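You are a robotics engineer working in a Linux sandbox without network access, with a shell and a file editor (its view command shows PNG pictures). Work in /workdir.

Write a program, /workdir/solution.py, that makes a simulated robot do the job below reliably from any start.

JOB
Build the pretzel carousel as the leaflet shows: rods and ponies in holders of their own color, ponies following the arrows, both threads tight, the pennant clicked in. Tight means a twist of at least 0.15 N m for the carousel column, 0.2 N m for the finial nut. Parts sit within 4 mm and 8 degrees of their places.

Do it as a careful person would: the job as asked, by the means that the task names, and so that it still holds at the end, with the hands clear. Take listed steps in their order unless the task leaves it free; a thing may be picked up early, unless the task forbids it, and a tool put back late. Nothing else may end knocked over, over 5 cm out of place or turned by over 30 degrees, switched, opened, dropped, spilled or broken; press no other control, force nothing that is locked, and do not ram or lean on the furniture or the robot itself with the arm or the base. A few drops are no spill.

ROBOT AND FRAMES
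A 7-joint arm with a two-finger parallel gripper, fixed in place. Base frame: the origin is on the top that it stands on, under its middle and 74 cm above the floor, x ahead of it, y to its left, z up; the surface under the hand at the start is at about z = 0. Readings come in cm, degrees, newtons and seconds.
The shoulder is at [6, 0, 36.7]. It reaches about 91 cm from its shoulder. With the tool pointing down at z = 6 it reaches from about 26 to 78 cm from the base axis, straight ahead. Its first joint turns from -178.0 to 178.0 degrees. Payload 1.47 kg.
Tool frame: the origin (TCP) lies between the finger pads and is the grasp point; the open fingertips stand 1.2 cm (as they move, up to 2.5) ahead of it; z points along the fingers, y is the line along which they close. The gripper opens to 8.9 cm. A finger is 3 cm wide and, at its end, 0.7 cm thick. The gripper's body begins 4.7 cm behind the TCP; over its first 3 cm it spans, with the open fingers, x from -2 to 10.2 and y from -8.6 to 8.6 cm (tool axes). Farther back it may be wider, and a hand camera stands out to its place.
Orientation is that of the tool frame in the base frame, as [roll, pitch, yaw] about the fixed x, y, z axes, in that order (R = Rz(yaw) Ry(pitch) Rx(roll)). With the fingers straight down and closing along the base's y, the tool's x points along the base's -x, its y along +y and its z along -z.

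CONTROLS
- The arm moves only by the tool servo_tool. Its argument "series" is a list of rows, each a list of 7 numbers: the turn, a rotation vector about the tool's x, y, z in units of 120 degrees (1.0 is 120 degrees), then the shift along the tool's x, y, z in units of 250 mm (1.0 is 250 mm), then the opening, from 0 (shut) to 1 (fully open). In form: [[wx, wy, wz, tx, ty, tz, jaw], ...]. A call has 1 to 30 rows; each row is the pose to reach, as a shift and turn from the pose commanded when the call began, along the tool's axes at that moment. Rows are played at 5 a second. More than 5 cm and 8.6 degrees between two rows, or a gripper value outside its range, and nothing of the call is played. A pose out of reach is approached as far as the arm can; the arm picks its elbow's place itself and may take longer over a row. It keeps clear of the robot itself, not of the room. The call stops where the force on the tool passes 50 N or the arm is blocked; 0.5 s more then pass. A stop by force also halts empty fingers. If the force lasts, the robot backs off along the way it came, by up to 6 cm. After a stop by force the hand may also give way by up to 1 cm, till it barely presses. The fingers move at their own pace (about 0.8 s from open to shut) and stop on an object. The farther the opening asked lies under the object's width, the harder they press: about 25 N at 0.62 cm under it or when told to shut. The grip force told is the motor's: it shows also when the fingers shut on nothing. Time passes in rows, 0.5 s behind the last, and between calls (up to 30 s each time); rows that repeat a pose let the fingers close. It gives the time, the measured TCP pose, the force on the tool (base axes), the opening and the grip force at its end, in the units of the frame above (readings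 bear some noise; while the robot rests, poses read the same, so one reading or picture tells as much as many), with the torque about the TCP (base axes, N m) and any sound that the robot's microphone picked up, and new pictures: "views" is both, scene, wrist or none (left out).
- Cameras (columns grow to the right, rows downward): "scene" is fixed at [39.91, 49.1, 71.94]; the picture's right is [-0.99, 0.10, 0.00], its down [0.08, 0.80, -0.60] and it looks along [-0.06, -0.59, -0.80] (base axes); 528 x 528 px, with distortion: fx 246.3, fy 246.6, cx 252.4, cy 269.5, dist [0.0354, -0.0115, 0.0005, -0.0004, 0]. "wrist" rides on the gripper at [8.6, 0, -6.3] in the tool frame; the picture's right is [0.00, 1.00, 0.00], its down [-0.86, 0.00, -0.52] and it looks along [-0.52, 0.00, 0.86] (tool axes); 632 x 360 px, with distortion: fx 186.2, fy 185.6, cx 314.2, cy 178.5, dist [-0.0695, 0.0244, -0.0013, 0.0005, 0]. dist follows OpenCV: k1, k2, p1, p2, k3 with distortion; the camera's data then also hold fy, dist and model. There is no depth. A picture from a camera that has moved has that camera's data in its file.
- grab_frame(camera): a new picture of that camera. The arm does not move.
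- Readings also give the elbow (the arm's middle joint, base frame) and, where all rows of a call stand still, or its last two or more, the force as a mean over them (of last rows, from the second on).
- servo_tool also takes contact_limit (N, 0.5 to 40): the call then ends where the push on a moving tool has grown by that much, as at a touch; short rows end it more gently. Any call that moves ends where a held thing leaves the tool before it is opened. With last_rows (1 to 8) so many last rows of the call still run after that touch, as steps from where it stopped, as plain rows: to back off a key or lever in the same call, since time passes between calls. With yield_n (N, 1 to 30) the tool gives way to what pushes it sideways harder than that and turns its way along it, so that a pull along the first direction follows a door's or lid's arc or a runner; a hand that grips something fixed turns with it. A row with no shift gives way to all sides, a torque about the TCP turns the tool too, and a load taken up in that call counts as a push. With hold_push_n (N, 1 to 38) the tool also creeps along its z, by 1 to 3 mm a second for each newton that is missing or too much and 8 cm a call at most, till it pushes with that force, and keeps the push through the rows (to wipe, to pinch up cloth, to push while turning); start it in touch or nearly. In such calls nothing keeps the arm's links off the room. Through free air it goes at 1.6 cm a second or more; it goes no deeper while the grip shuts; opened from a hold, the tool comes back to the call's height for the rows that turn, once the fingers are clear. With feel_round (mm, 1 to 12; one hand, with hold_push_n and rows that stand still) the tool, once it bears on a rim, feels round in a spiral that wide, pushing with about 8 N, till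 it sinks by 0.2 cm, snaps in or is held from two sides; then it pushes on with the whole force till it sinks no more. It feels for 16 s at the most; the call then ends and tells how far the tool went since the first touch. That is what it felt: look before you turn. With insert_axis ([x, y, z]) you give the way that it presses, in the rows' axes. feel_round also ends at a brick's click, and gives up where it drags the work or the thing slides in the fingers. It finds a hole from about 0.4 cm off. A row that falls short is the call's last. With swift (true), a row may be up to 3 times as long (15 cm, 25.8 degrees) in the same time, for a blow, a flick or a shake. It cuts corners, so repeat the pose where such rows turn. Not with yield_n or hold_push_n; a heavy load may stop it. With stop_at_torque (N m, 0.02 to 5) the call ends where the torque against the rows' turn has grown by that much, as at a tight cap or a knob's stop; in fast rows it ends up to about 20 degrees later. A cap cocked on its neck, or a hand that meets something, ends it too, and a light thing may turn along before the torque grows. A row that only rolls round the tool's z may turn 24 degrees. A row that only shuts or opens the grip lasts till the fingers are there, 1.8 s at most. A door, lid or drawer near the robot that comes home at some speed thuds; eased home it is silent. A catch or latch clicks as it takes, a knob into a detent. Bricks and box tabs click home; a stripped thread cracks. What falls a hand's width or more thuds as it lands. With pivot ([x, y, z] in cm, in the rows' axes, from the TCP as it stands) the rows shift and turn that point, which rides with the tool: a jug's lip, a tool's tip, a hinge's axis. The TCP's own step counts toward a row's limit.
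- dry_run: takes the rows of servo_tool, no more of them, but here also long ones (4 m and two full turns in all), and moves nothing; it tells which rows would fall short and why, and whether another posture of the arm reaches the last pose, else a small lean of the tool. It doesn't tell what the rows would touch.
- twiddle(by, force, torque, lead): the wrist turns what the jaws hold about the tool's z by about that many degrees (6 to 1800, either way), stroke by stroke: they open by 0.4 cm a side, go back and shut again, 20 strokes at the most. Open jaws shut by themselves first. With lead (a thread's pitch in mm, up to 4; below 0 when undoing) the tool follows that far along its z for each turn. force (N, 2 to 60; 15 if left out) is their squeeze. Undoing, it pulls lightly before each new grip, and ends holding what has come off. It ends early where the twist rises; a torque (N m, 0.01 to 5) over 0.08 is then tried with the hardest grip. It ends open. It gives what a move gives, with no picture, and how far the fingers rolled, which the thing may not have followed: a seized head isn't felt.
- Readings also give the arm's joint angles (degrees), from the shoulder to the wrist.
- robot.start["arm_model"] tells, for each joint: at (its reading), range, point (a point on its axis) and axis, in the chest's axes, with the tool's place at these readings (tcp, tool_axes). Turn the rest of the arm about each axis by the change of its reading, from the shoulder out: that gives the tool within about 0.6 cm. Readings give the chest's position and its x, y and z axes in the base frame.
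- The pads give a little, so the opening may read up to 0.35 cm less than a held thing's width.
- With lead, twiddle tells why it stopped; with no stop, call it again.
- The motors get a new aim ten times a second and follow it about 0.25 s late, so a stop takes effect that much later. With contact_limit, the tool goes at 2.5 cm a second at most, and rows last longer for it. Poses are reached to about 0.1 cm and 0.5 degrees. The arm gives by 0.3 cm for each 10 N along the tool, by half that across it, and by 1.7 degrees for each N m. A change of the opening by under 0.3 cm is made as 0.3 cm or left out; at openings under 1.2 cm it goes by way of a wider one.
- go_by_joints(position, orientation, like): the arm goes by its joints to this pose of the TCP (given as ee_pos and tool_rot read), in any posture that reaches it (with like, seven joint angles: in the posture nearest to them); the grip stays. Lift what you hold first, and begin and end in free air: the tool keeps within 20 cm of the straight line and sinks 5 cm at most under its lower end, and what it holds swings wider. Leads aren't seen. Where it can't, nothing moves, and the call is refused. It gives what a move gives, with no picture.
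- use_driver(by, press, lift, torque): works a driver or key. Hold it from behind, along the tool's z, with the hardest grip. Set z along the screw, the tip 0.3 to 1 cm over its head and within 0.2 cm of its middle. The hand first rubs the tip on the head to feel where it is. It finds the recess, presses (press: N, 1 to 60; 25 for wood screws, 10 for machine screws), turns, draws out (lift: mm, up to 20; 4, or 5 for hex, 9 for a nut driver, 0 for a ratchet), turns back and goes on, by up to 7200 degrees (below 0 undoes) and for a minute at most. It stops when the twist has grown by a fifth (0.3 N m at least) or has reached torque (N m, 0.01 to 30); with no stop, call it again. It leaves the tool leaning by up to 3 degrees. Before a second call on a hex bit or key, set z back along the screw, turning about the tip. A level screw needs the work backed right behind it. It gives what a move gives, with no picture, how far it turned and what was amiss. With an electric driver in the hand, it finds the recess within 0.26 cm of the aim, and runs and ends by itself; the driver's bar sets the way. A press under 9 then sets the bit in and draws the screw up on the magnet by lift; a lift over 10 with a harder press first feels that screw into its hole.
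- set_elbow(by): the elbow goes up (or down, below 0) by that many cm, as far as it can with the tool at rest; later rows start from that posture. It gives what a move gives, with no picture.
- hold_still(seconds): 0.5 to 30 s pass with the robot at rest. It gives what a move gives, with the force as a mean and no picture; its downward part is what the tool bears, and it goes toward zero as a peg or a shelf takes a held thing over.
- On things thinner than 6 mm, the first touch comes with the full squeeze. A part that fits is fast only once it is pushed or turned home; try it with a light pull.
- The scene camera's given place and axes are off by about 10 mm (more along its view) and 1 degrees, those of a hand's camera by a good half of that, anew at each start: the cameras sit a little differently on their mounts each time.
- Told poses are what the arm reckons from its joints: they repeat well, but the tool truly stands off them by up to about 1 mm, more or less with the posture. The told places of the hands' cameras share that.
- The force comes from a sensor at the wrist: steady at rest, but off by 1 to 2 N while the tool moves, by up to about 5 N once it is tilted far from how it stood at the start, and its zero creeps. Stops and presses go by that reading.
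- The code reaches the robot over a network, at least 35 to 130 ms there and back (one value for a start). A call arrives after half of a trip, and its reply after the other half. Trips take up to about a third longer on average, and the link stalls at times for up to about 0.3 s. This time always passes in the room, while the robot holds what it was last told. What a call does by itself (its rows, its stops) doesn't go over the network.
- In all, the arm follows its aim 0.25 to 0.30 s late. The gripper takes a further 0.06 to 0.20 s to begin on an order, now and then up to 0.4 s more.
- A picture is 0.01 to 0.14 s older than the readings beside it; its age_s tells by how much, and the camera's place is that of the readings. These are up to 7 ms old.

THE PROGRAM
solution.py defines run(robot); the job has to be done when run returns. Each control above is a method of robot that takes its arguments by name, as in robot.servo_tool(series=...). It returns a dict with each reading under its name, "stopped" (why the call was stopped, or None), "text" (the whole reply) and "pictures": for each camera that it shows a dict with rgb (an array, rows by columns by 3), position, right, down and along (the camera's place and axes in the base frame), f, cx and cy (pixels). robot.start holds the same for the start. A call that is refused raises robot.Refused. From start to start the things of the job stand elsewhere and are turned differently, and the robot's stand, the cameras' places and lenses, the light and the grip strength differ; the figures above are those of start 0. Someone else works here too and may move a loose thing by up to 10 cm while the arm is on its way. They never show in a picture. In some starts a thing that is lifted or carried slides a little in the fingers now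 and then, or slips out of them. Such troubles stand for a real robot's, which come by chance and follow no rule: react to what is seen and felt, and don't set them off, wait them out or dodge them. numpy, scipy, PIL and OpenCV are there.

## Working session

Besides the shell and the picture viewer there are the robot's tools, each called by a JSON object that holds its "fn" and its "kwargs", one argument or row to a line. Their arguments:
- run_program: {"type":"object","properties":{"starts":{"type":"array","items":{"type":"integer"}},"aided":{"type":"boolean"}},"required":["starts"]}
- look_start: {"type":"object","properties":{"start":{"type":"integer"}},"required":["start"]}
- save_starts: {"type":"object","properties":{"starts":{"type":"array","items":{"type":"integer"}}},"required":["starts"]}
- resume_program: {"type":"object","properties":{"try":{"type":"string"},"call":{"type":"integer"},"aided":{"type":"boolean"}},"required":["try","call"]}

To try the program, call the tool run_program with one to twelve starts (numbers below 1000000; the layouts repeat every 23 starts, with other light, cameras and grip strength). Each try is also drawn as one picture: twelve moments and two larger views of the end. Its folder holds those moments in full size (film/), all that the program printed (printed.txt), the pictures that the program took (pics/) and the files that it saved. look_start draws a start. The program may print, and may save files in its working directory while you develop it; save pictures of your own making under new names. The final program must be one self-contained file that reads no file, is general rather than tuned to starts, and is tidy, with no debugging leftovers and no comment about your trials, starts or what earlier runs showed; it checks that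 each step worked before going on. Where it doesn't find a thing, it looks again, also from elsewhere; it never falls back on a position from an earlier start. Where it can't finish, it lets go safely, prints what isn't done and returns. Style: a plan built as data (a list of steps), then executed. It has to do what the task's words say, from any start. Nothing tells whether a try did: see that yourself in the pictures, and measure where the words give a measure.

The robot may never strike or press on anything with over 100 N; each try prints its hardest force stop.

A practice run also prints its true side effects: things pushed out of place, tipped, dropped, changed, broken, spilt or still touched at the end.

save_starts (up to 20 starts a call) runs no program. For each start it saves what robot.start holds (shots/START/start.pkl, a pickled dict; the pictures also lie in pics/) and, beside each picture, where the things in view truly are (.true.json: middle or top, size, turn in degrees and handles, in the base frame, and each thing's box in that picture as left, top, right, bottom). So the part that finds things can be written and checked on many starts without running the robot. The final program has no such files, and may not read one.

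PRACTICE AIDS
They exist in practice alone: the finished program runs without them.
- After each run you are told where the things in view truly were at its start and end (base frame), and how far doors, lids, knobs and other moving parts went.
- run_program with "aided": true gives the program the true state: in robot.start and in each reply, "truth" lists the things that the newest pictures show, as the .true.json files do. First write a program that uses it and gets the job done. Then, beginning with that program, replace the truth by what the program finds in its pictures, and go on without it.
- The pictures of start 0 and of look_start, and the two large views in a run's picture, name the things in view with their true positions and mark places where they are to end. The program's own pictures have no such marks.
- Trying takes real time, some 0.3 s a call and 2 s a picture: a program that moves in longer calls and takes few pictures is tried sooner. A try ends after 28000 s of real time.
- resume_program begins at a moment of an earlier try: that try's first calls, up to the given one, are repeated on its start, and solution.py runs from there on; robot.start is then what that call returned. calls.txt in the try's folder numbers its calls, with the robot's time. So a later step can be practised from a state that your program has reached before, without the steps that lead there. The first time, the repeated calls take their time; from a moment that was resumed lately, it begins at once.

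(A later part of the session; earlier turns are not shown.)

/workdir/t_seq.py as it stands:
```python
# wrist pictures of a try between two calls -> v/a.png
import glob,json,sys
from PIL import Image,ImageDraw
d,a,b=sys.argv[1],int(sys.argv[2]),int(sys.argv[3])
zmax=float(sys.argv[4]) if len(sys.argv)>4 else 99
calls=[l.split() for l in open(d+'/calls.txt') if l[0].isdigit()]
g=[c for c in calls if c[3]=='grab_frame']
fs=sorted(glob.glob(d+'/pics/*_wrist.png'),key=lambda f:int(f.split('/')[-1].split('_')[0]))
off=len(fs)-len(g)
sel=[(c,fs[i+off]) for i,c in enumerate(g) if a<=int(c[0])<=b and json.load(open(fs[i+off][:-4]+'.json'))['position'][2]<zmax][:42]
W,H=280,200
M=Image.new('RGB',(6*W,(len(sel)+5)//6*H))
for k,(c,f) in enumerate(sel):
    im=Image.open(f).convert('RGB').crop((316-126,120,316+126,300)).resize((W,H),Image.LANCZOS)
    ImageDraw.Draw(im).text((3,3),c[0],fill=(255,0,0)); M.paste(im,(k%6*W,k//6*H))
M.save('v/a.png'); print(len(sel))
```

{"fn": "run_program", "kwargs": {
  "starts": [1128,1129,1130,1131,1132,1133,1134,1135,1136,1137,1138]
}}

```text
start 1128: the program ran to its end; ended at 1327 s after 632 calls; force stops 0; side effects: none; picture: runs/077_start1128/film.png
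truly, at the start (base frame, cm): carousel base middle [43.0, 6.9, 2.1], turned -141.0 degrees; rod guide middle [60.6, 15.7, 1.0], turned -141.0 degrees; pink pretzel rod middle [25.3, 1.3, 7.4], turned 40.0 degrees; white pretzel rod middle [32.6, -7.4, 7.4], turned 40.0 degrees; pink pretzel rod middle [27.7, -1.6, 7.4], turned 40.0 degrees; white pretzel rod middle [35.0, -10.4, 7.4], turned 40.0 degrees; pink pretzel rod middle [30.2, -4.5, 7.4], turned 40.0 degrees; white pretzel rod middle [37.4, -13.3, 7.4], turned 40.0 degrees; blue pony middle [26.7, -18.1, 4.0], turned -153.0 degrees; yellow pony middle [29.4, -23.5, 4.0], turned -153.0 degrees; purple pony middle [32.2, -28.8, 4.0], turned -153.0 degrees; blue pony middle [19.0, -22.0, 4.0], turned -153.0 degrees; yellow pony middle [21.8, -27.4, 4.0], turned -153.0 degrees; purple pony middle [24.5, -32.7, 4.0], turned -153.0 degrees; striped canopy middle [84.3, 20.9, 2.9], turned 115.0 degrees; carousel column middle [48.9, 32.4, 1.1], turned 15.0 degrees
truly, at the end (base frame, cm): carousel base middle [43.0, 6.9, 2.1], turned -141.0 degrees; white pretzel rod middle [44.4, 10.6, 8.8], turned 105.0 degrees; pink pretzel rod middle [40.5, 10.1, 8.8], turned 159.0 degrees; blue pony middle [37.1, 2.3, 5.6], turned -51.0 degrees; yellow pony middle [41.8, 14.2, 5.6], turned -172.0 degrees; purple pony middle [36.0, 9.6, 5.6], turned -111.0 degrees; blue pony middle [48.8, 11.5, 5.6], turned 129.0 degrees; striped canopy middle [43.0, 6.9, 15.9], turned 157.0 degrees; finial nut middle [43.0, 6.9, 20.2], turned 157.0 degrees; pennant middle [42.7, 8.5, 22.7], turned 98.0 degrees; rod holder middle [30.0, -4.3, 1.5], turned -140.0 degrees; peg block middle [49.6, 23.1, 1.2], turned -118.0 degrees
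done: make room round the base
done: screw on the column
done: seat the rod guide
done: seat the white rod
done: seat the white rod
done: seat the white rod
done: seat the pink rod
done: seat the pink rod
done: seat the pink rod
done: seat the purple pony
done: seat the purple pony
done: seat the yellow pony
done: seat the yellow pony
done: seat the blue pony
done: seat the blue pony
done: look over the base
done: seat the canopy
done: screw on the finial nut
done: click in the pennant
done: look over the base

start 1129: the program ran to its end; ended at 1584 s after 716 calls; force stops 0; side effects: none; picture: runs/077_start1129/film.png
truly, at the start (base frame, cm): carousel base middle [25.0, 28.5, 2.1], turned 0.0 degrees; rod guide middle [6.9, 35.1, 1.0], turned 116.0 degrees; pink pretzel rod middle [41.4, 18.6, 7.4], turned -176.0 degrees; white pretzel rod middle [40.5, 30.0, 7.4], turned -176.0 degrees; pink pretzel rod middle [41.1, 22.4, 7.4], turned -176.0 degrees; white pretzel rod middle [40.2, 33.8, 7.4], turned -176.0 degrees; pink pretzel rod middle [40.8, 26.2, 7.4], turned -176.0 degrees; white pretzel rod middle [39.9, 37.6, 7.4], turned -176.0 degrees; blue pony middle [50.9, 27.3, 4.0], turned -9.0 degrees; yellow pony middle [51.8, 33.2, 4.0], turned -9.0 degrees; purple pony middle [52.7, 39.1, 4.0], turned -9.0 degrees; blue pony middle [59.4, 26.0, 4.0], turned -9.0 degrees; yellow pony middle [60.3, 31.9, 4.0], turned -9.0 degrees; purple pony middle [61.2, 37.9, 4.0], turned -9.0 degrees; striped canopy middle [-19.2, 39.5, 2.9], turned -39.0 degrees; carousel column middle [18.4, 40.5, 1.1], turned -2.0 degrees
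truly, at the end (base frame, cm): carousel base middle [59.0, 7.1, 2.1], turned -2.0 degrees; white pretzel rod middle [59.2, 11.1, 8.8], turned 178.0 degrees; pink pretzel rod middle [55.6, 9.2, 8.8], turned -167.0 degrees; yellow pony middle [63.0, 13.3, 5.6], turned 148.0 degrees; purple pony middle [55.6, 13.6, 5.6], turned -152.0 degrees; blue pony middle [51.7, 7.4, 5.6], turned -92.0 degrees; striped canopy middle [59.0, 7.1, 15.9], turned -60.0 degrees; carousel column middle [59.0, 7.1, 11.2], turned 175.0 degrees; finial nut middle [59.0, 7.1, 20.2], turned 121.0 degrees; pennant middle [49.4, 23.4, 0.8], turned -57.0 degrees; pony board middle [54.5, 32.5, 1.1], turned -16.0 degrees; leaflet middle [26.9, 55.5, 13.3], turned -1.0 degrees; rod holder middle [72.0, 26.6, 1.5], turned 121.0 degrees
done: make room round the base
done: screw on the column
done: seat the rod guide
done: seat the white rod
done: seat the pink rod
done: seat the white rod
done: seat the pink rod
done: seat the pink rod
done: seat the white rod
done: seat the blue pony
done: seat the yellow pony
done: seat the blue pony
seat the purple pony: the arm was stopped on its way: the held thing left the tool; the commanded pose is now the measured one
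done: seat the purple pony
done: seat the yellow pony
done: seat the purple pony
done: look over the base
done: seat the canopy
done: screw on the finial nut
click in the pennant: the pennant is not where it was
click in the pennant: something is in the way
click in the pennant: something is in the way
click in the pennant: the rod rack is not where it was
click in the pennant: the arm was stopped on its way: the held thing left the tool; the commanded pose is now the measured one
click in the pennant: the pennant is not where it was
click in the pennant: no grip serves for the pennant
click in the pennant: no grip serves for the pennant
click in the pennant: no grip serves for the pennant
click in the pennant: no grip serves for the pennant
click in the pennant: no grip serves for the pennant
click in the pennant: no grip serves for the pennant
not done: click in the pennant
not done: look over the base

start 1130: the program ran to its end; ended at 1246 s after 586 calls; force stops 0; side effects: none; picture: runs/077_start1130/film.png
truly, at the start (base frame, cm): carousel base middle [18.7, -35.5, 2.1], turned 94.0 degrees; rod guide middle [17.3, -52.6, 1.0], turned 88.0 degrees; pink pretzel rod middle [34.5, -18.8, 7.4], turned -86.0 degrees; white pretzel rod middle [23.1, -19.7, 7.4], turned -86.0 degrees; pink pretzel rod middle [30.7, -19.1, 7.4], turned -86.0 degrees; white pretzel rod middle [19.3, -19.9, 7.4], turned -86.0 degrees; pink pretzel rod middle [26.9, -19.4, 7.4], turned -86.0 degrees; white pretzel rod middle [15.6, -20.2, 7.4], turned -86.0 degrees; blue pony middle [29.3, -1.7, 4.0], turned 99.0 degrees; yellow pony middle [23.4, -2.7, 4.0], turned 99.0 degrees; purple pony middle [17.5, -3.7, 4.0], turned 99.0 degrees; blue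 pony middle [27.9, 6.8, 4.0], turned 99.0 degrees; yellow pony middle [22.0, 5.8, 4.0], turned 99.0 degrees; purple pony middle [16.1, 4.8, 4.0], turned 99.0 degrees; striped canopy middle [29.1, -73.4, 2.9], turned -151.0 degrees; carousel column middle [33.7, -43.2, 1.1], turned -177.0 degrees
truly, at the end (base frame, cm): carousel base middle [18.7, -35.5, 2.1], turned 94.0 degrees; pink pretzel rod middle [16.5, -32.2, 8.8], turned -146.0 degrees; pink pretzel rod middle [22.7, -35.3, 8.8], turned 4.0 degrees; white pretzel rod middle [20.5, -31.9, 8.8], turned -26.0 degrees; blue pony middle [18.3, -28.1, 5.6], turned -176.0 degrees; yellow pony middle [12.1, -32.2, 5.6], turned -116.0 degrees; blue pony middle [19.1, -42.9, 5.6], turned 3.0 degrees; yellow pony middle [25.3, -38.9, 5.6], turned 64.0 degrees; purple pony middle [24.9, -31.4, 5.6], turned 123.0 degrees; striped canopy middle [18.7, -35.6, 15.9], turned -163.0 degrees; carousel column middle [18.7, -35.5, 11.2], turned 6.0 degrees; finial nut middle [18.7, -35.5, 20.2], turned -102.0 degrees; pennant middle [18.6, -33.9, 22.7], turned 95.0 degrees; rod holder middle [27.1, -19.3, 1.5], turned 94.0 degrees; pony board middle [22.7, 1.9, 1.1], turned 100.0 degrees; leaflet middle [-4.8, -36.1, 13.3], turned 85.0 degrees
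done: make room round the base
done: screw on the column
done: seat the rod guide
done: seat the pink rod
done: seat the pink rod
done: seat the pink rod
done: seat the white rod
done: seat the white rod
done: seat the white rod
done: seat the blue pony
done: seat the blue pony
done: seat the yellow pony
done: seat the yellow pony
done: seat the purple pony
done: seat the purple pony
done: look over the base
done: seat the canopy
screw on the finial nut: the finial nut is not where it was
done: screw on the finial nut
done: click in the pennant
done: look over the base

start 1131: the program ran to its end; ended at 1505 s after 744 calls; force stops 0; side effects: none; picture: runs/077_start1131/film.png
truly, at the start (base frame, cm): carousel base middle [35.2, -26.1, 2.1], turned 180.0 degrees; rod guide middle [56.5, -33.5, 1.0], turned -167.0 degrees; pink pretzel rod middle [18.9, -21.5, 7.4], turned 4.0 degrees; white pretzel rod middle [19.7, -32.9, 7.4], turned 4.0 degrees; pink pretzel rod middle [19.1, -25.3, 7.4], turned 4.0 degrees; white pretzel rod middle [20.0, -36.7, 7.4], turned 4.0 degrees; pink pretzel rod middle [19.4, -29.1, 7.4], turned 4.0 degrees; white pretzel rod middle [20.2, -40.5, 7.4], turned 4.0 degrees; blue pony middle [9.3, -20.2, 4.0], turned 178.0 degrees; yellow pony middle [9.1, -26.2, 4.0], turned 178.0 degrees; purple pony middle [8.9, -32.2, 4.0], turned 178.0 degrees; blue pony middle [0.7, -20.0, 4.0], turned 178.0 degrees; yellow pony middle [0.5, -26.0, 4.0], turned 178.0 degrees; purple pony middle [0.3, -32.0, 4.0], turned 178.0 degrees; striped canopy middle [79.6, -41.2, 2.9], turned -129.0 degrees; carousel column middle [74.1, -20.9, 1.1], turned -106.0 degrees
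truly, at the end (base frame, cm): carousel base middle [35.2, -26.1, 2.1], turned 180.0 degrees; pink pretzel rod middle [31.8, -28.0, 8.8], turned -60.0 degrees; blue pony middle [27.9, -26.1, 5.6], turned -90.0 degrees; yellow pony middle [31.5, -32.5, 5.6], turned -31.0 degrees; purple pony middle [38.8, -32.6, 5.6], turned 29.0 degrees; purple pony middle [31.6, -19.7, 5.6], turned -151.0 degrees; striped canopy middle [35.3, -26.1, 15.9], turned -135.0 degrees; finial nut middle [35.2, -26.1, 20.2], turned 13.0 degrees; pennant middle [36.9, -26.2, 22.7], turned -2.0 degrees; rod holder middle [19.4, -29.0, 1.5], turned -176.0 degrees; peg block middle [51.5, -20.0, 1.2], turned -180.0 degrees; pony board middle [4.5, -26.0, 1.1], turned 177.0 degrees
done: make room round the base
done: screw on the column
done: seat the rod guide
done: seat the white rod
done: seat the white rod
done: seat the white rod
done: seat the pink rod
done: seat the pink rod
done: seat the pink rod
done: seat the purple pony
done: seat the purple pony
done: seat the yellow pony
done: seat the yellow pony
done: seat the blue pony
done: seat the blue pony
done: look over the base
done: seat the canopy
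done: screw on the finial nut
done: click in the pennant
done: look over the base

start 1132: the program ran to its end; ended at 1717 s after 831 calls; force stops 0; side effects: none; picture: runs/077_start1132/film.png
truly, at the start (base frame, cm): carousel base middle [31.0, 34.9, 2.1], turned -82.0 degrees; rod guide middle [31.9, 55.8, 1.0], turned -103.0 degrees; pink pretzel rod middle [21.3, 16.5, 7.4], turned 95.0 degrees; white pretzel rod middle [32.7, 17.5, 7.4], turned 95.0 degrees; pink pretzel rod middle [25.1, 16.8, 7.4], turned 95.0 degrees; white pretzel rod middle [36.5, 17.8, 7.4], turned 95.0 degrees; pink pretzel rod middle [28.9, 17.2, 7.4], turned 95.0 degrees; white pretzel rod middle [40.3, 18.1, 7.4], turned 95.0 degrees; blue pony middle [25.3, 4.6, 4.0], turned -101.0 degrees; yellow pony middle [31.2, 3.5, 4.0], turned -101.0 degrees; purple pony middle [37.1, 2.3, 4.0], turned -101.0 degrees; blue pony middle [23.7, -3.8, 4.0], turned -101.0 degrees; yellow pony middle [29.6, -5.0, 4.0], turned -101.0 degrees; purple pony middle [35.4, -6.1, 4.0], turned -101.0 degrees; striped canopy middle [35.6, 76.8, 2.9], turned -144.0 degrees; carousel column middle [13.1, 37.9, 1.1], turned 40.0 degrees
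truly, at the end (base frame, cm): carousel base middle [31.0, 34.9, 2.1], turned -82.0 degrees; white pretzel rod middle [29.5, 31.2, 8.8], turned 38.0 degrees; pink pretzel rod middle [27.0, 34.3, 8.8], turned -141.0 degrees; white pretzel rod middle [28.5, 38.0, 8.8], turned 128.0 degrees; blue pony middle [30.0, 42.2, 5.6], turned -172.0 degrees; yellow pony middle [24.2, 37.7, 5.6], turned -112.0 degrees; purple pony middle [25.2, 30.4, 5.6], turned -52.0 degrees; striped canopy middle [31.0, 34.8, 15.9], turned -133.0 degrees; carousel column middle [31.0, 34.9, 11.2], turned 36.0 degrees; finial nut middle [31.0, 34.9, 20.2], turned -100.0 degrees; pennant middle [12.3, 25.8, 0.3], turned -155.0 degrees; rod holder middle [33.2, 21.9, 1.5], turned 127.0 degrees; peg block middle [20.0, 51.5, 1.2], turned -90.0 degrees
done: make room round the base
done: screw on the column
done: seat the rod guide
done: seat the white rod
done: seat the white rod
done: seat the white rod
done: seat the pink rod
done: seat the pink rod
done: seat the pink rod
done: seat the purple pony
done: seat the purple pony
done: seat the yellow pony
done: seat the yellow pony
seat the blue pony: the blue pony doesn't go in
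done: seat the blue pony
done: seat the blue pony
done: look over the base
done: seat the canopy
done: screw on the finial nut
click in the pennant: the pennant has missed its hole
done: make room round the base
click in the pennant: the pennant has missed its hole
done: make room round the base
click in the pennant: the arm was stopped on its way: the held thing left the tool; the commanded pose is now the measured one
click in the pennant: no grip serves for the pennant
click in the pennant: no grip serves for the pennant
click in the pennant: no grip serves for the pennant
click in the pennant: no grip serves for the pennant
click in the pennant: no grip serves for the pennant
click in the pennant: no grip serves for the pennant
click in the pennant: no grip serves for the pennant
click in the pennant: no grip serves for the pennant
click in the pennant: no grip serves for the pennant
not done: click in the pennant
not done: look over the base

start 1133: the program ran to its end; ended at 1725 s after 825 calls; force stops 0; side effects: none; picture: runs/077_start1133/film.png
truly, at the start (base frame, cm): carousel base middle [26.4, -17.1, 2.1], turned 179.0 degrees; rod guide middle [32.5, 6.6, 1.0], turned -67.0 degrees; pink pretzel rod middle [23.5, -34.7, 7.4], turned 90.0 degrees; white pretzel rod middle [34.9, -34.6, 7.4], turned 90.0 degrees; pink pretzel rod middle [27.3, -34.7, 7.4], turned 90.0 degrees; white pretzel rod middle [38.7, -34.6, 7.4], turned 90.0 degrees; pink pretzel rod middle [31.1, -34.6, 7.4], turned 90.0 degrees; white pretzel rod middle [42.5, -34.6, 7.4], turned 90.0 degrees; blue pony middle [26.3, -42.8, 4.0], turned -97.0 degrees; yellow pony middle [32.2, -43.5, 4.0], turned -97.0 degrees; purple pony middle [38.2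, -44.3, 4.0], turned -97.0 degrees; blue pony middle [25.2, -51.3, 4.0], turned -97.0 degrees; yellow pony middle [31.1, -52.1, 4.0], turned -97.0 degrees; purple pony middle [37.1, -52.8, 4.0], turned -97.0 degrees; striped canopy middle [38.9, 27.8, 2.9], turned 102.0 degrees; carousel column middle [8.4, -22.1, 1.1], turned 97.0 degrees
truly, at the end (base frame, cm): carousel base middle [5.0, -49.1, 2.1], turned 179.0 degrees; purple pony middle [1.5, -42.6, 5.6], turned -152.0 degrees; blue pony middle [12.4, -49.3, 5.6], turned 88.0 degrees; yellow pony middle [8.9, -42.8, 5.6], turned 148.0 degrees; striped canopy middle [5.0, -49.1, 15.9], turned -170.0 degrees; finial nut middle [5.0, -49.1, 20.2], turned 87.0 degrees; pennant middle [3.8, -47.9, 22.7], turned 135.0 degrees; rod holder middle [30.9, -34.6, 1.5], turned -90.0 degrees; pony board middle [31.5, -47.9, 1.1], turned -97.0 degrees
done: make room round the base
screw on the column: the column is not where it was
done: screw on the column
seat the rod guide: the rod guide is not where it was
done: seat the rod guide
done: seat the white rod
done: seat the pink rod
done: seat the white rod
done: seat the pink rod
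done: seat the white rod
done: seat the pink rod
done: seat the blue pony
done: seat the yellow pony
seat the blue pony: the arm was stopped on its way: the held thing left the tool; the commanded pose is now the measured one
seat the blue pony: the arm was stopped on its way: the held thing left the tool; the commanded pose is now the measured one
seat the blue pony: the blue pony doesn't go in
seat the blue pony: the arm was stopped on its way: the held thing left the tool; the commanded pose is now the measured one
done: seat the blue pony
done: seat the purple pony
seat the yellow pony: things don't stand as planned
done: seat the yellow pony
done: seat the purple pony
done: look over the base
done: seat the canopy
done: screw on the finial nut
done: click in the pennant
done: look over the base

start 1134: the program ran to its end; ended at 1291 s after 596 calls; force stops 0; side effects: none; picture: runs/077_start1134/film.png
truly, at the start (base frame, cm): carousel base middle [16.8, -34.4, 2.1], turned 7.0 degrees; rod guide middle [42.3, -56.3, 1.0], turned -80.0 degrees; pink pretzel rod middle [28.9, -18.4, 7.4], turned -92.0 degrees; white pretzel rod middle [17.5, -18.0, 7.4], turned -92.0 degrees; pink pretzel rod middle [25.1, -18.2, 7.4], turned -92.0 degrees; white pretzel rod middle [13.7, -17.9, 7.4], turned -92.0 degrees; pink pretzel rod middle [21.3, -18.1, 7.4], turned -92.0 degrees; white pretzel rod middle [9.9, -17.8, 7.4], turned -92.0 degrees; blue pony middle [30.9, -5.8, 4.0], turned 63.0 degrees; yellow pony middle [25.6, -3.1, 4.0], turned 63.0 degrees; purple pony middle [20.2, -0.4, 4.0], turned 63.0 degrees; blue pony middle [34.8, 1.9, 4.0], turned 63.0 degrees; yellow pony middle [29.4, 4.6, 4.0], turned 63.0 degrees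; purple pony middle [24.1, 7.3, 4.0], turned 63.0 degrees; striped canopy middle [2.6, -74.1, 2.9], turned 168.0 degrees; carousel column middle [41.6, -33.3, 1.1], turned -7.0 degrees
truly, at the end (base frame, cm): carousel base middle [16.8, -34.4, 2.1], turned 7.0 degrees; white pretzel rod middle [20.4, -36.0, 8.8], turned -23.0 degrees; pink pretzel rod middle [19.9, -32.0, 8.8], turned -68.0 degrees; white pretzel rod middle [16.3, -30.4, 8.8], turned -38.0 degrees; blue pony middle [24.1, -33.6, 5.6], turned 97.0 degrees; yellow pony middle [19.7, -27.6, 5.6], turned 157.0 degrees; purple pony middle [21.2, -40.3, 5.6], turned 36.0 degrees; yellow pony middle [13.9, -41.2, 5.6], turned -23.0 degrees; purple pony middle [12.3, -28.5, 5.6], turned -144.0 degrees; striped canopy middle [16.7, -34.4, 15.9], turned -173.0 degrees; carousel column middle [16.8, -34.4, 11.2], turned -178.0 degrees; finial nut middle [16.8, -34.4, 20.2], turned -73.0 degrees; pennant middle [15.8, -33.1, 22.7], turned 126.0 degrees; rod holder middle [21.4, -18.1, 1.5], turned 88.0 degrees; pony board middle [27.6, 1.0, 1.1], turned 63.0 degrees; leaflet middle [-5.9, -36.3, 13.3], turned 88.0 degrees
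done: make room round the base
done: screw on the column
done: seat the rod guide
done: seat the pink rod
done: seat the pink rod
done: seat the pink rod
done: seat the white rod
done: seat the white rod
done: seat the white rod
done: seat the blue pony
done: seat the blue pony
done: seat the yellow pony
done: seat the yellow pony
done: seat the purple pony
done: seat the purple pony
done: look over the base
done: seat the canopy
done: screw on the finial nut
done: click in the pennant
done: look over the base

start 1135: the program ran to its end; ended at 1475 s after 704 calls; force stops 0; side effects: none; picture: runs/077_start1135/film.png
truly, at the start (base frame, cm): carousel base middle [40.6, 23.7, 2.1], turned 2.0 degrees; rod guide middle [20.6, 27.4, 1.0], turned -7.0 degrees; pink pretzel rod middle [58.8, 12.0, 7.4], turned -178.0 degrees; white pretzel rod middle [58.3, 23.4, 7.4], turned -178.0 degrees; pink pretzel rod middle [58.6, 15.8, 7.4], turned -178.0 degrees; white pretzel rod middle [58.2, 27.2, 7.4], turned -178.0 degrees; pink pretzel rod middle [58.5, 19.6, 7.4], turned -178.0 degrees; white pretzel rod middle [58.1, 31.0, 7.4], turned -178.0 degrees; blue pony middle [69.5, 20.4, 4.0], turned 12.0 degrees; yellow pony middle [68.3, 26.3, 4.0], turned 12.0 degrees; purple pony middle [67.1, 32.1, 4.0], turned 12.0 degrees; blue pony middle [77.9, 22.1, 4.0], turned 12.0 degrees; yellow pony middle [76.7, 28.0, 4.0], turned 12.0 degrees; purple pony middle [75.5, 33.9, 4.0], turned 12.0 degrees; striped canopy middle [-3.0, 30.9, 2.9], turned 59.0 degrees; carousel column middle [35.8, 4.2, 1.1], turned -31.0 degrees
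truly, at the end (base frame, cm): carousel base middle [40.6, 23.7, 2.1], turned 2.0 degrees; white pretzel rod middle [37.1, 21.6, 8.8], turned -148.0 degrees; pink pretzel rod middle [40.6, 19.7, 8.8], turned -59.0 degrees; blue pony middle [47.9, 23.8, 5.6], turned 91.0 degrees; purple pony middle [36.7, 30.0, 5.6], turned -150.0 degrees; blue pony middle [33.2, 23.6, 5.6], turned -89.0 degrees; yellow pony middle [37.0, 17.3, 5.6], turned -29.0 degrees; purple pony middle [44.4, 17.4, 5.6], turned 32.0 degrees; striped canopy middle [40.6, 23.6, 15.9], turned 40.0 degrees; carousel column middle [40.6, 23.7, 11.2], turned -14.0 degrees; finial nut middle [40.6, 23.7, 20.2], turned 156.0 degrees; pennant middle [42.2, 23.8, 22.7], turned 3.0 degrees; peg block middle [23.5, 15.0, 1.2], turned 0.0 degrees; leaflet middle [40.4, 51.4, 13.3], turned -1.0 degrees
done: make room round the base
done: screw on the column
done: seat the rod guide
done: seat the pink rod
done: seat the pink rod
done: seat the pink rod
done: seat the white rod
done: seat the white rod
done: seat the white rod
done: seat the blue pony
done: seat the yellow pony
done: seat the purple pony
done: seat the blue pony
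done: seat the yellow pony
seat the purple pony: the arm was stopped on its way: the held thing left the tool; the commanded pose is now the measured one
seat the purple pony: the purple pony is not where it was
done: seat the purple pony
done: look over the base
done: seat the canopy
done: screw on the finial nut
done: click in the pennant
done: look over the base

start 1136: the program ran to its end; ended at 1357 s after 653 calls; force stops 0; side effects: none; picture: runs/077_start1136/film.png
truly, at the start (base frame, cm): carousel base middle [34.1, -28.9, 2.1], turned -172.0 degrees; rod guide middle [53.3, -36.8, 1.0], turned 161.0 degrees; pink pretzel rod middle [17.8, -19.0, 7.4], turned 5.0 degrees; white pretzel rod middle [18.7, -30.4, 7.4], turned 5.0 degrees; pink pretzel rod middle [18.1, -22.8, 7.4], turned 5.0 degrees; white pretzel rod middle [19.0, -34.2, 7.4], turned 5.0 degrees; pink pretzel rod middle [18.4, -26.6, 7.4], turned 5.0 degrees; white pretzel rod middle [19.3, -38.0, 7.4], turned 5.0 degrees; blue pony middle [9.6, -37.4, 4.0], turned -179.0 degrees; yellow pony middle [9.7, -43.4, 4.0], turned -179.0 degrees; purple pony middle [9.8, -49.4, 4.0], turned -179.0 degrees; blue pony middle [1.0, -37.6, 4.0], turned -179.0 degrees; yellow pony middle [1.1, -43.6, 4.0], turned -179.0 degrees; purple pony middle [1.2, -49.6, 4.0], turned -179.0 degrees; striped canopy middle [74.8, -31.8, 2.9], turned 129.0 degrees; carousel column middle [33.4, -16.8, 1.1], turned -23.0 degrees
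truly, at the end (base frame, cm): carousel base middle [34.1, -28.9, 2.1], turned -172.0 degrees; blue pony middle [26.8, -29.9, 5.6], turned -82.0 degrees; yellow pony middle [31.4, -35.7, 5.6], turned -23.0 degrees; purple pony middle [29.6, -23.0, 5.6], turned -142.0 degrees; yellow pony middle [37.0, -22.0, 5.6], turned 158.0 degrees; purple pony middle [38.7, -34.7, 5.6], turned 38.0 degrees; striped canopy middle [34.2, -28.9, 15.9], turned 123.0 degrees; finial nut middle [34.1, -28.9, 20.2], turned 159.0 degrees; pennant middle [35.8, -28.7, 22.7], turned 8.0 degrees; rod holder middle [18.4, -26.4, 1.5], turned -175.0 degrees; peg block middle [51.5, -20.0, 1.2], turned -180.0 degrees
done: make room round the base
screw on the column: something is in the way
done: screw on the column
done: seat the rod guide
done: seat the white rod
done: seat the white rod
done: seat the white rod
done: seat the pink rod
done: seat the pink rod
done: seat the pink rod
done: seat the yellow pony
done: seat the yellow pony
done: seat the purple pony
done: seat the purple pony
done: seat the blue pony
seat the blue pony: the blue pony is not where it was
done: seat the blue pony
done: look over the base
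done: seat the canopy
done: screw on the finial nut
done: click in the pennant
done: look over the base

start 1137: the program ran to its end; ended at 1443 s after 688 calls; force stops 0; side effects: none; picture: runs/077_start1137/film.png
truly, at the start (base frame, cm): carousel base middle [40.6, 25.6, 2.1], turned 102.0 degrees; rod guide middle [20.7, 25.9, 1.0], turned 85.0 degrees; pink pretzel rod middle [57.7, 11.5, 7.4], turned -175.0 degrees; white pretzel rod middle [56.7, 22.9, 7.4], turned -175.0 degrees; pink pretzel rod middle [57.3, 15.3, 7.4], turned -175.0 degrees; white pretzel rod middle [56.4, 26.6, 7.4], turned -175.0 degrees; pink pretzel rod middle [57.0, 19.1, 7.4], turned -175.0 degrees; white pretzel rod middle [56.0, 30.4, 7.4], turned -175.0 degrees; blue pony middle [69.7, 17.2, 4.0], turned 14.0 degrees; yellow pony middle [68.2, 23.1, 4.0], turned 14.0 degrees; purple pony middle [66.7, 28.9, 4.0], turned 14.0 degrees; blue pony middle [78.1, 19.4, 4.0], turned 14.0 degrees; yellow pony middle [76.6, 25.2, 4.0], turned 14.0 degrees; purple pony middle [75.1, 31.0, 4.0], turned 14.0 degrees; striped canopy middle [1.9, 35.7, 2.9], turned -87.0 degrees; carousel column middle [32.5, 8.3, 1.1], turned 84.0 degrees
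truly, at the end (base frame, cm): carousel base middle [40.6, 25.6, 2.1], turned 102.0 degrees; pink pretzel rod middle [39.3, 21.9, 8.8], turned -108.0 degrees; white pretzel rod middle [43.3, 22.6, 8.8], turned 101.0 degrees; blue pony middle [39.1, 32.8, 5.6], turned -169.0 degrees; yellow pony middle [33.6, 28.0, 5.6], turned -109.0 degrees; blue pony middle [42.0, 18.3, 5.6], turned 12.0 degrees; yellow pony middle [47.6, 23.3, 5.6], turned 72.0 degrees; purple pony middle [35.1, 20.8, 5.6], turned -49.0 degrees; striped canopy middle [40.6, 25.6, 15.9], turned -57.0 degrees; finial nut middle [40.6, 25.6, 20.2], turned 138.0 degrees; pennant middle [41.8, 26.7, 22.7], turned 43.0 degrees; peg block middle [23.5, 15.0, 1.2], turned 0.0 degrees; leaflet middle [47.5, 50.6, 13.3], turned 2.0 degrees
done: make room round the base
done: screw on the column
done: seat the rod guide
done: seat the pink rod
done: seat the pink rod
done: seat the pink rod
done: seat the white rod
done: seat the white rod
done: seat the white rod
done: seat the blue pony
seat the yellow pony: the yellow pony is not where it was
seat the yellow pony: the arm was stopped on its way: the held thing left the tool; the commanded pose is now the measured one
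done: seat the yellow pony
done: seat the purple pony
done: seat the blue pony
done: seat the yellow pony
done: seat the purple pony
done: look over the base
done: seat the canopy
done: screw on the finial nut
done: click in the pennant
done: look over the base

start 1138: the program ran to its end; ended at 1576 s after 782 calls; force stops 0; side effects: none; picture: runs/077_start1138/film.png
truly, at the start (base frame, cm): carousel base middle [40.7, -6.8, 2.1], turned 37.0 degrees; rod guide middle [55.1, 6.8, 1.0], turned -149.0 degrees; pink pretzel rod middle [21.1, -9.7, 7.4], turned 40.0 degrees; white pretzel rod middle [28.4, -18.5, 7.4], turned 40.0 degrees; pink pretzel rod middle [23.5, -12.6, 7.4], turned 40.0 degrees; white pretzel rod middle [30.8, -21.4, 7.4], turned 40.0 degrees; pink pretzel rod middle [26.0, -15.5, 7.4], turned 40.0 degrees; white pretzel rod middle [33.3, -24.3, 7.4], turned 40.0 degrees; blue pony middle [5.4, -20.0, 4.0], turned -100.0 degrees; yellow pony middle [11.3, -21.0, 4.0], turned -100.0 degrees; purple pony middle [17.2, -22.0, 4.0], turned -100.0 degrees; blue pony middle [4.0, -28.4, 4.0], turned -100.0 degrees; yellow pony middle [9.9, -29.5, 4.0], turned -100.0 degrees; purple pony middle [15.8, -30.5, 4.0], turned -100.0 degrees; striped canopy middle [73.0, 22.1, 2.9], turned 5.0 degrees; carousel column middle [50.5, 28.3, 1.1], turned -100.0 degrees
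truly, at the end (base frame, cm): carousel base middle [42.8, -6.1, 2.1], turned 36.0 degrees; pink pretzel rod middle [45.1, -9.3, 8.8], turned 22.0 degrees; white pretzel rod middle [41.1, -9.7, 8.8], turned -23.0 degrees; pink pretzel rod middle [38.8, -6.5, 8.8], turned -39.0 degrees; yellow pony middle [43.6, -13.5, 5.6], turned 6.0 degrees; purple pony middle [49.6, -9.1, 5.6], turned 66.0 degrees; blue pony middle [36.8, -10.5, 5.6], turned -54.0 degrees; purple pony middle [36.0, -3.1, 5.6], turned -114.0 degrees; striped canopy middle [42.7, -6.2, 15.9], turned 37.0 degrees; finial nut middle [42.8, -6.1, 20.2], turned 150.0 degrees; pennant middle [42.7, -4.5, 22.7], turned 94.0 degrees; rod holder middle [25.9, -15.4, 1.5], turned -140.0 degrees; peg block middle [43.5, 15.2, 1.2], turned -135.0 degrees; leaflet middle [58.3, -21.0, 13.3], turned -134.0 degrees
done: make room round the base
done: screw on the column
done: seat the rod guide
done: seat the white rod
done: seat the white rod
done: seat the white rod
done: seat the pink rod
done: seat the pink rod
done: seat the pink rod
seat the purple pony: the arm was stopped on its way: the held thing left the tool; the commanded pose is now the measured one
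done: seat the purple pony
done: seat the yellow pony
done: seat the blue pony
done: seat the purple pony
done: seat the yellow pony
done: seat the blue pony
done: look over the base
done: seat the canopy
done: screw on the finial nut
done: click in the pennant
done: look over the base
```

```bash
cd /workdir; cmp lib.py solution.py && echo same; grep -n twiddle runs/077_start1129/calls.txt runs/077_start1132/calls.txt; python3 t_seq.py runs/077_start1129 $(grep twiddle runs/077_start1129/calls.txt | tail -1 | cut -d' ' -f1) 716
```

```text
same
runs/077_start1129/calls.txt:108:108 291.9 s twiddle
runs/077_start1129/calls.txt:109:109 326.4 s twiddle
runs/077_start1129/calls.txt:579:579 1224.5 s twiddle
runs/077_start1129/calls.txt:580:580 1284.8 s twiddle
runs/077_start1129/calls.txt:581:581 1318.3 s twiddle
runs/077_start1132/calls.txt:76:76 213.8 s twiddle
runs/077_start1132/calls.txt:77:77 248.0 s twiddle
runs/077_start1132/calls.txt:623:623 1225.2 s twiddle
runs/077_start1132/calls.txt:624:624 1285.4 s twiddle
runs/077_start1132/calls.txt:625:625 1308.2 s twiddle
39
```

View /workdir/v/a.png

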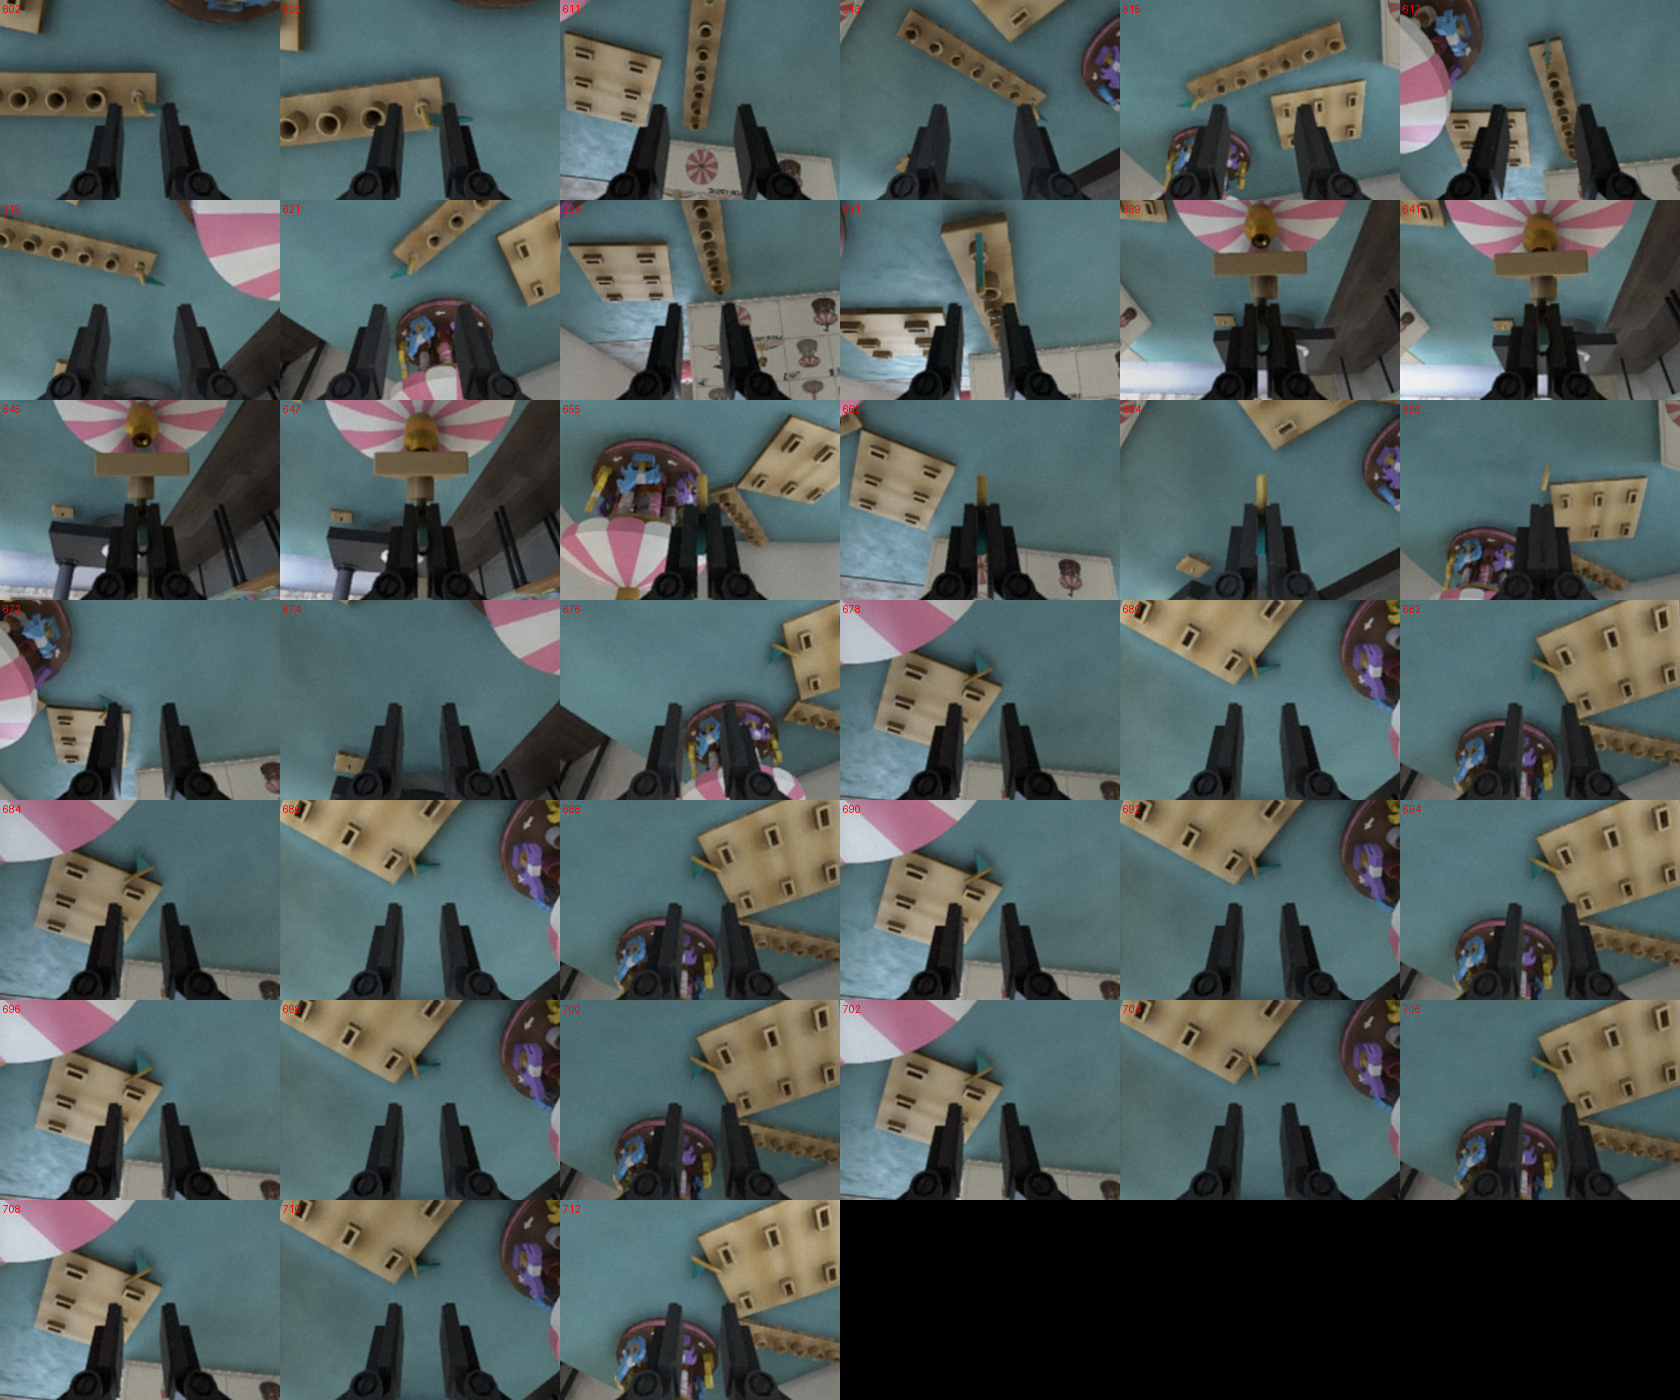

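```bash
cd /workdir && python3 t_seq.py runs/077_start1132 625 775
```

```text
33
```

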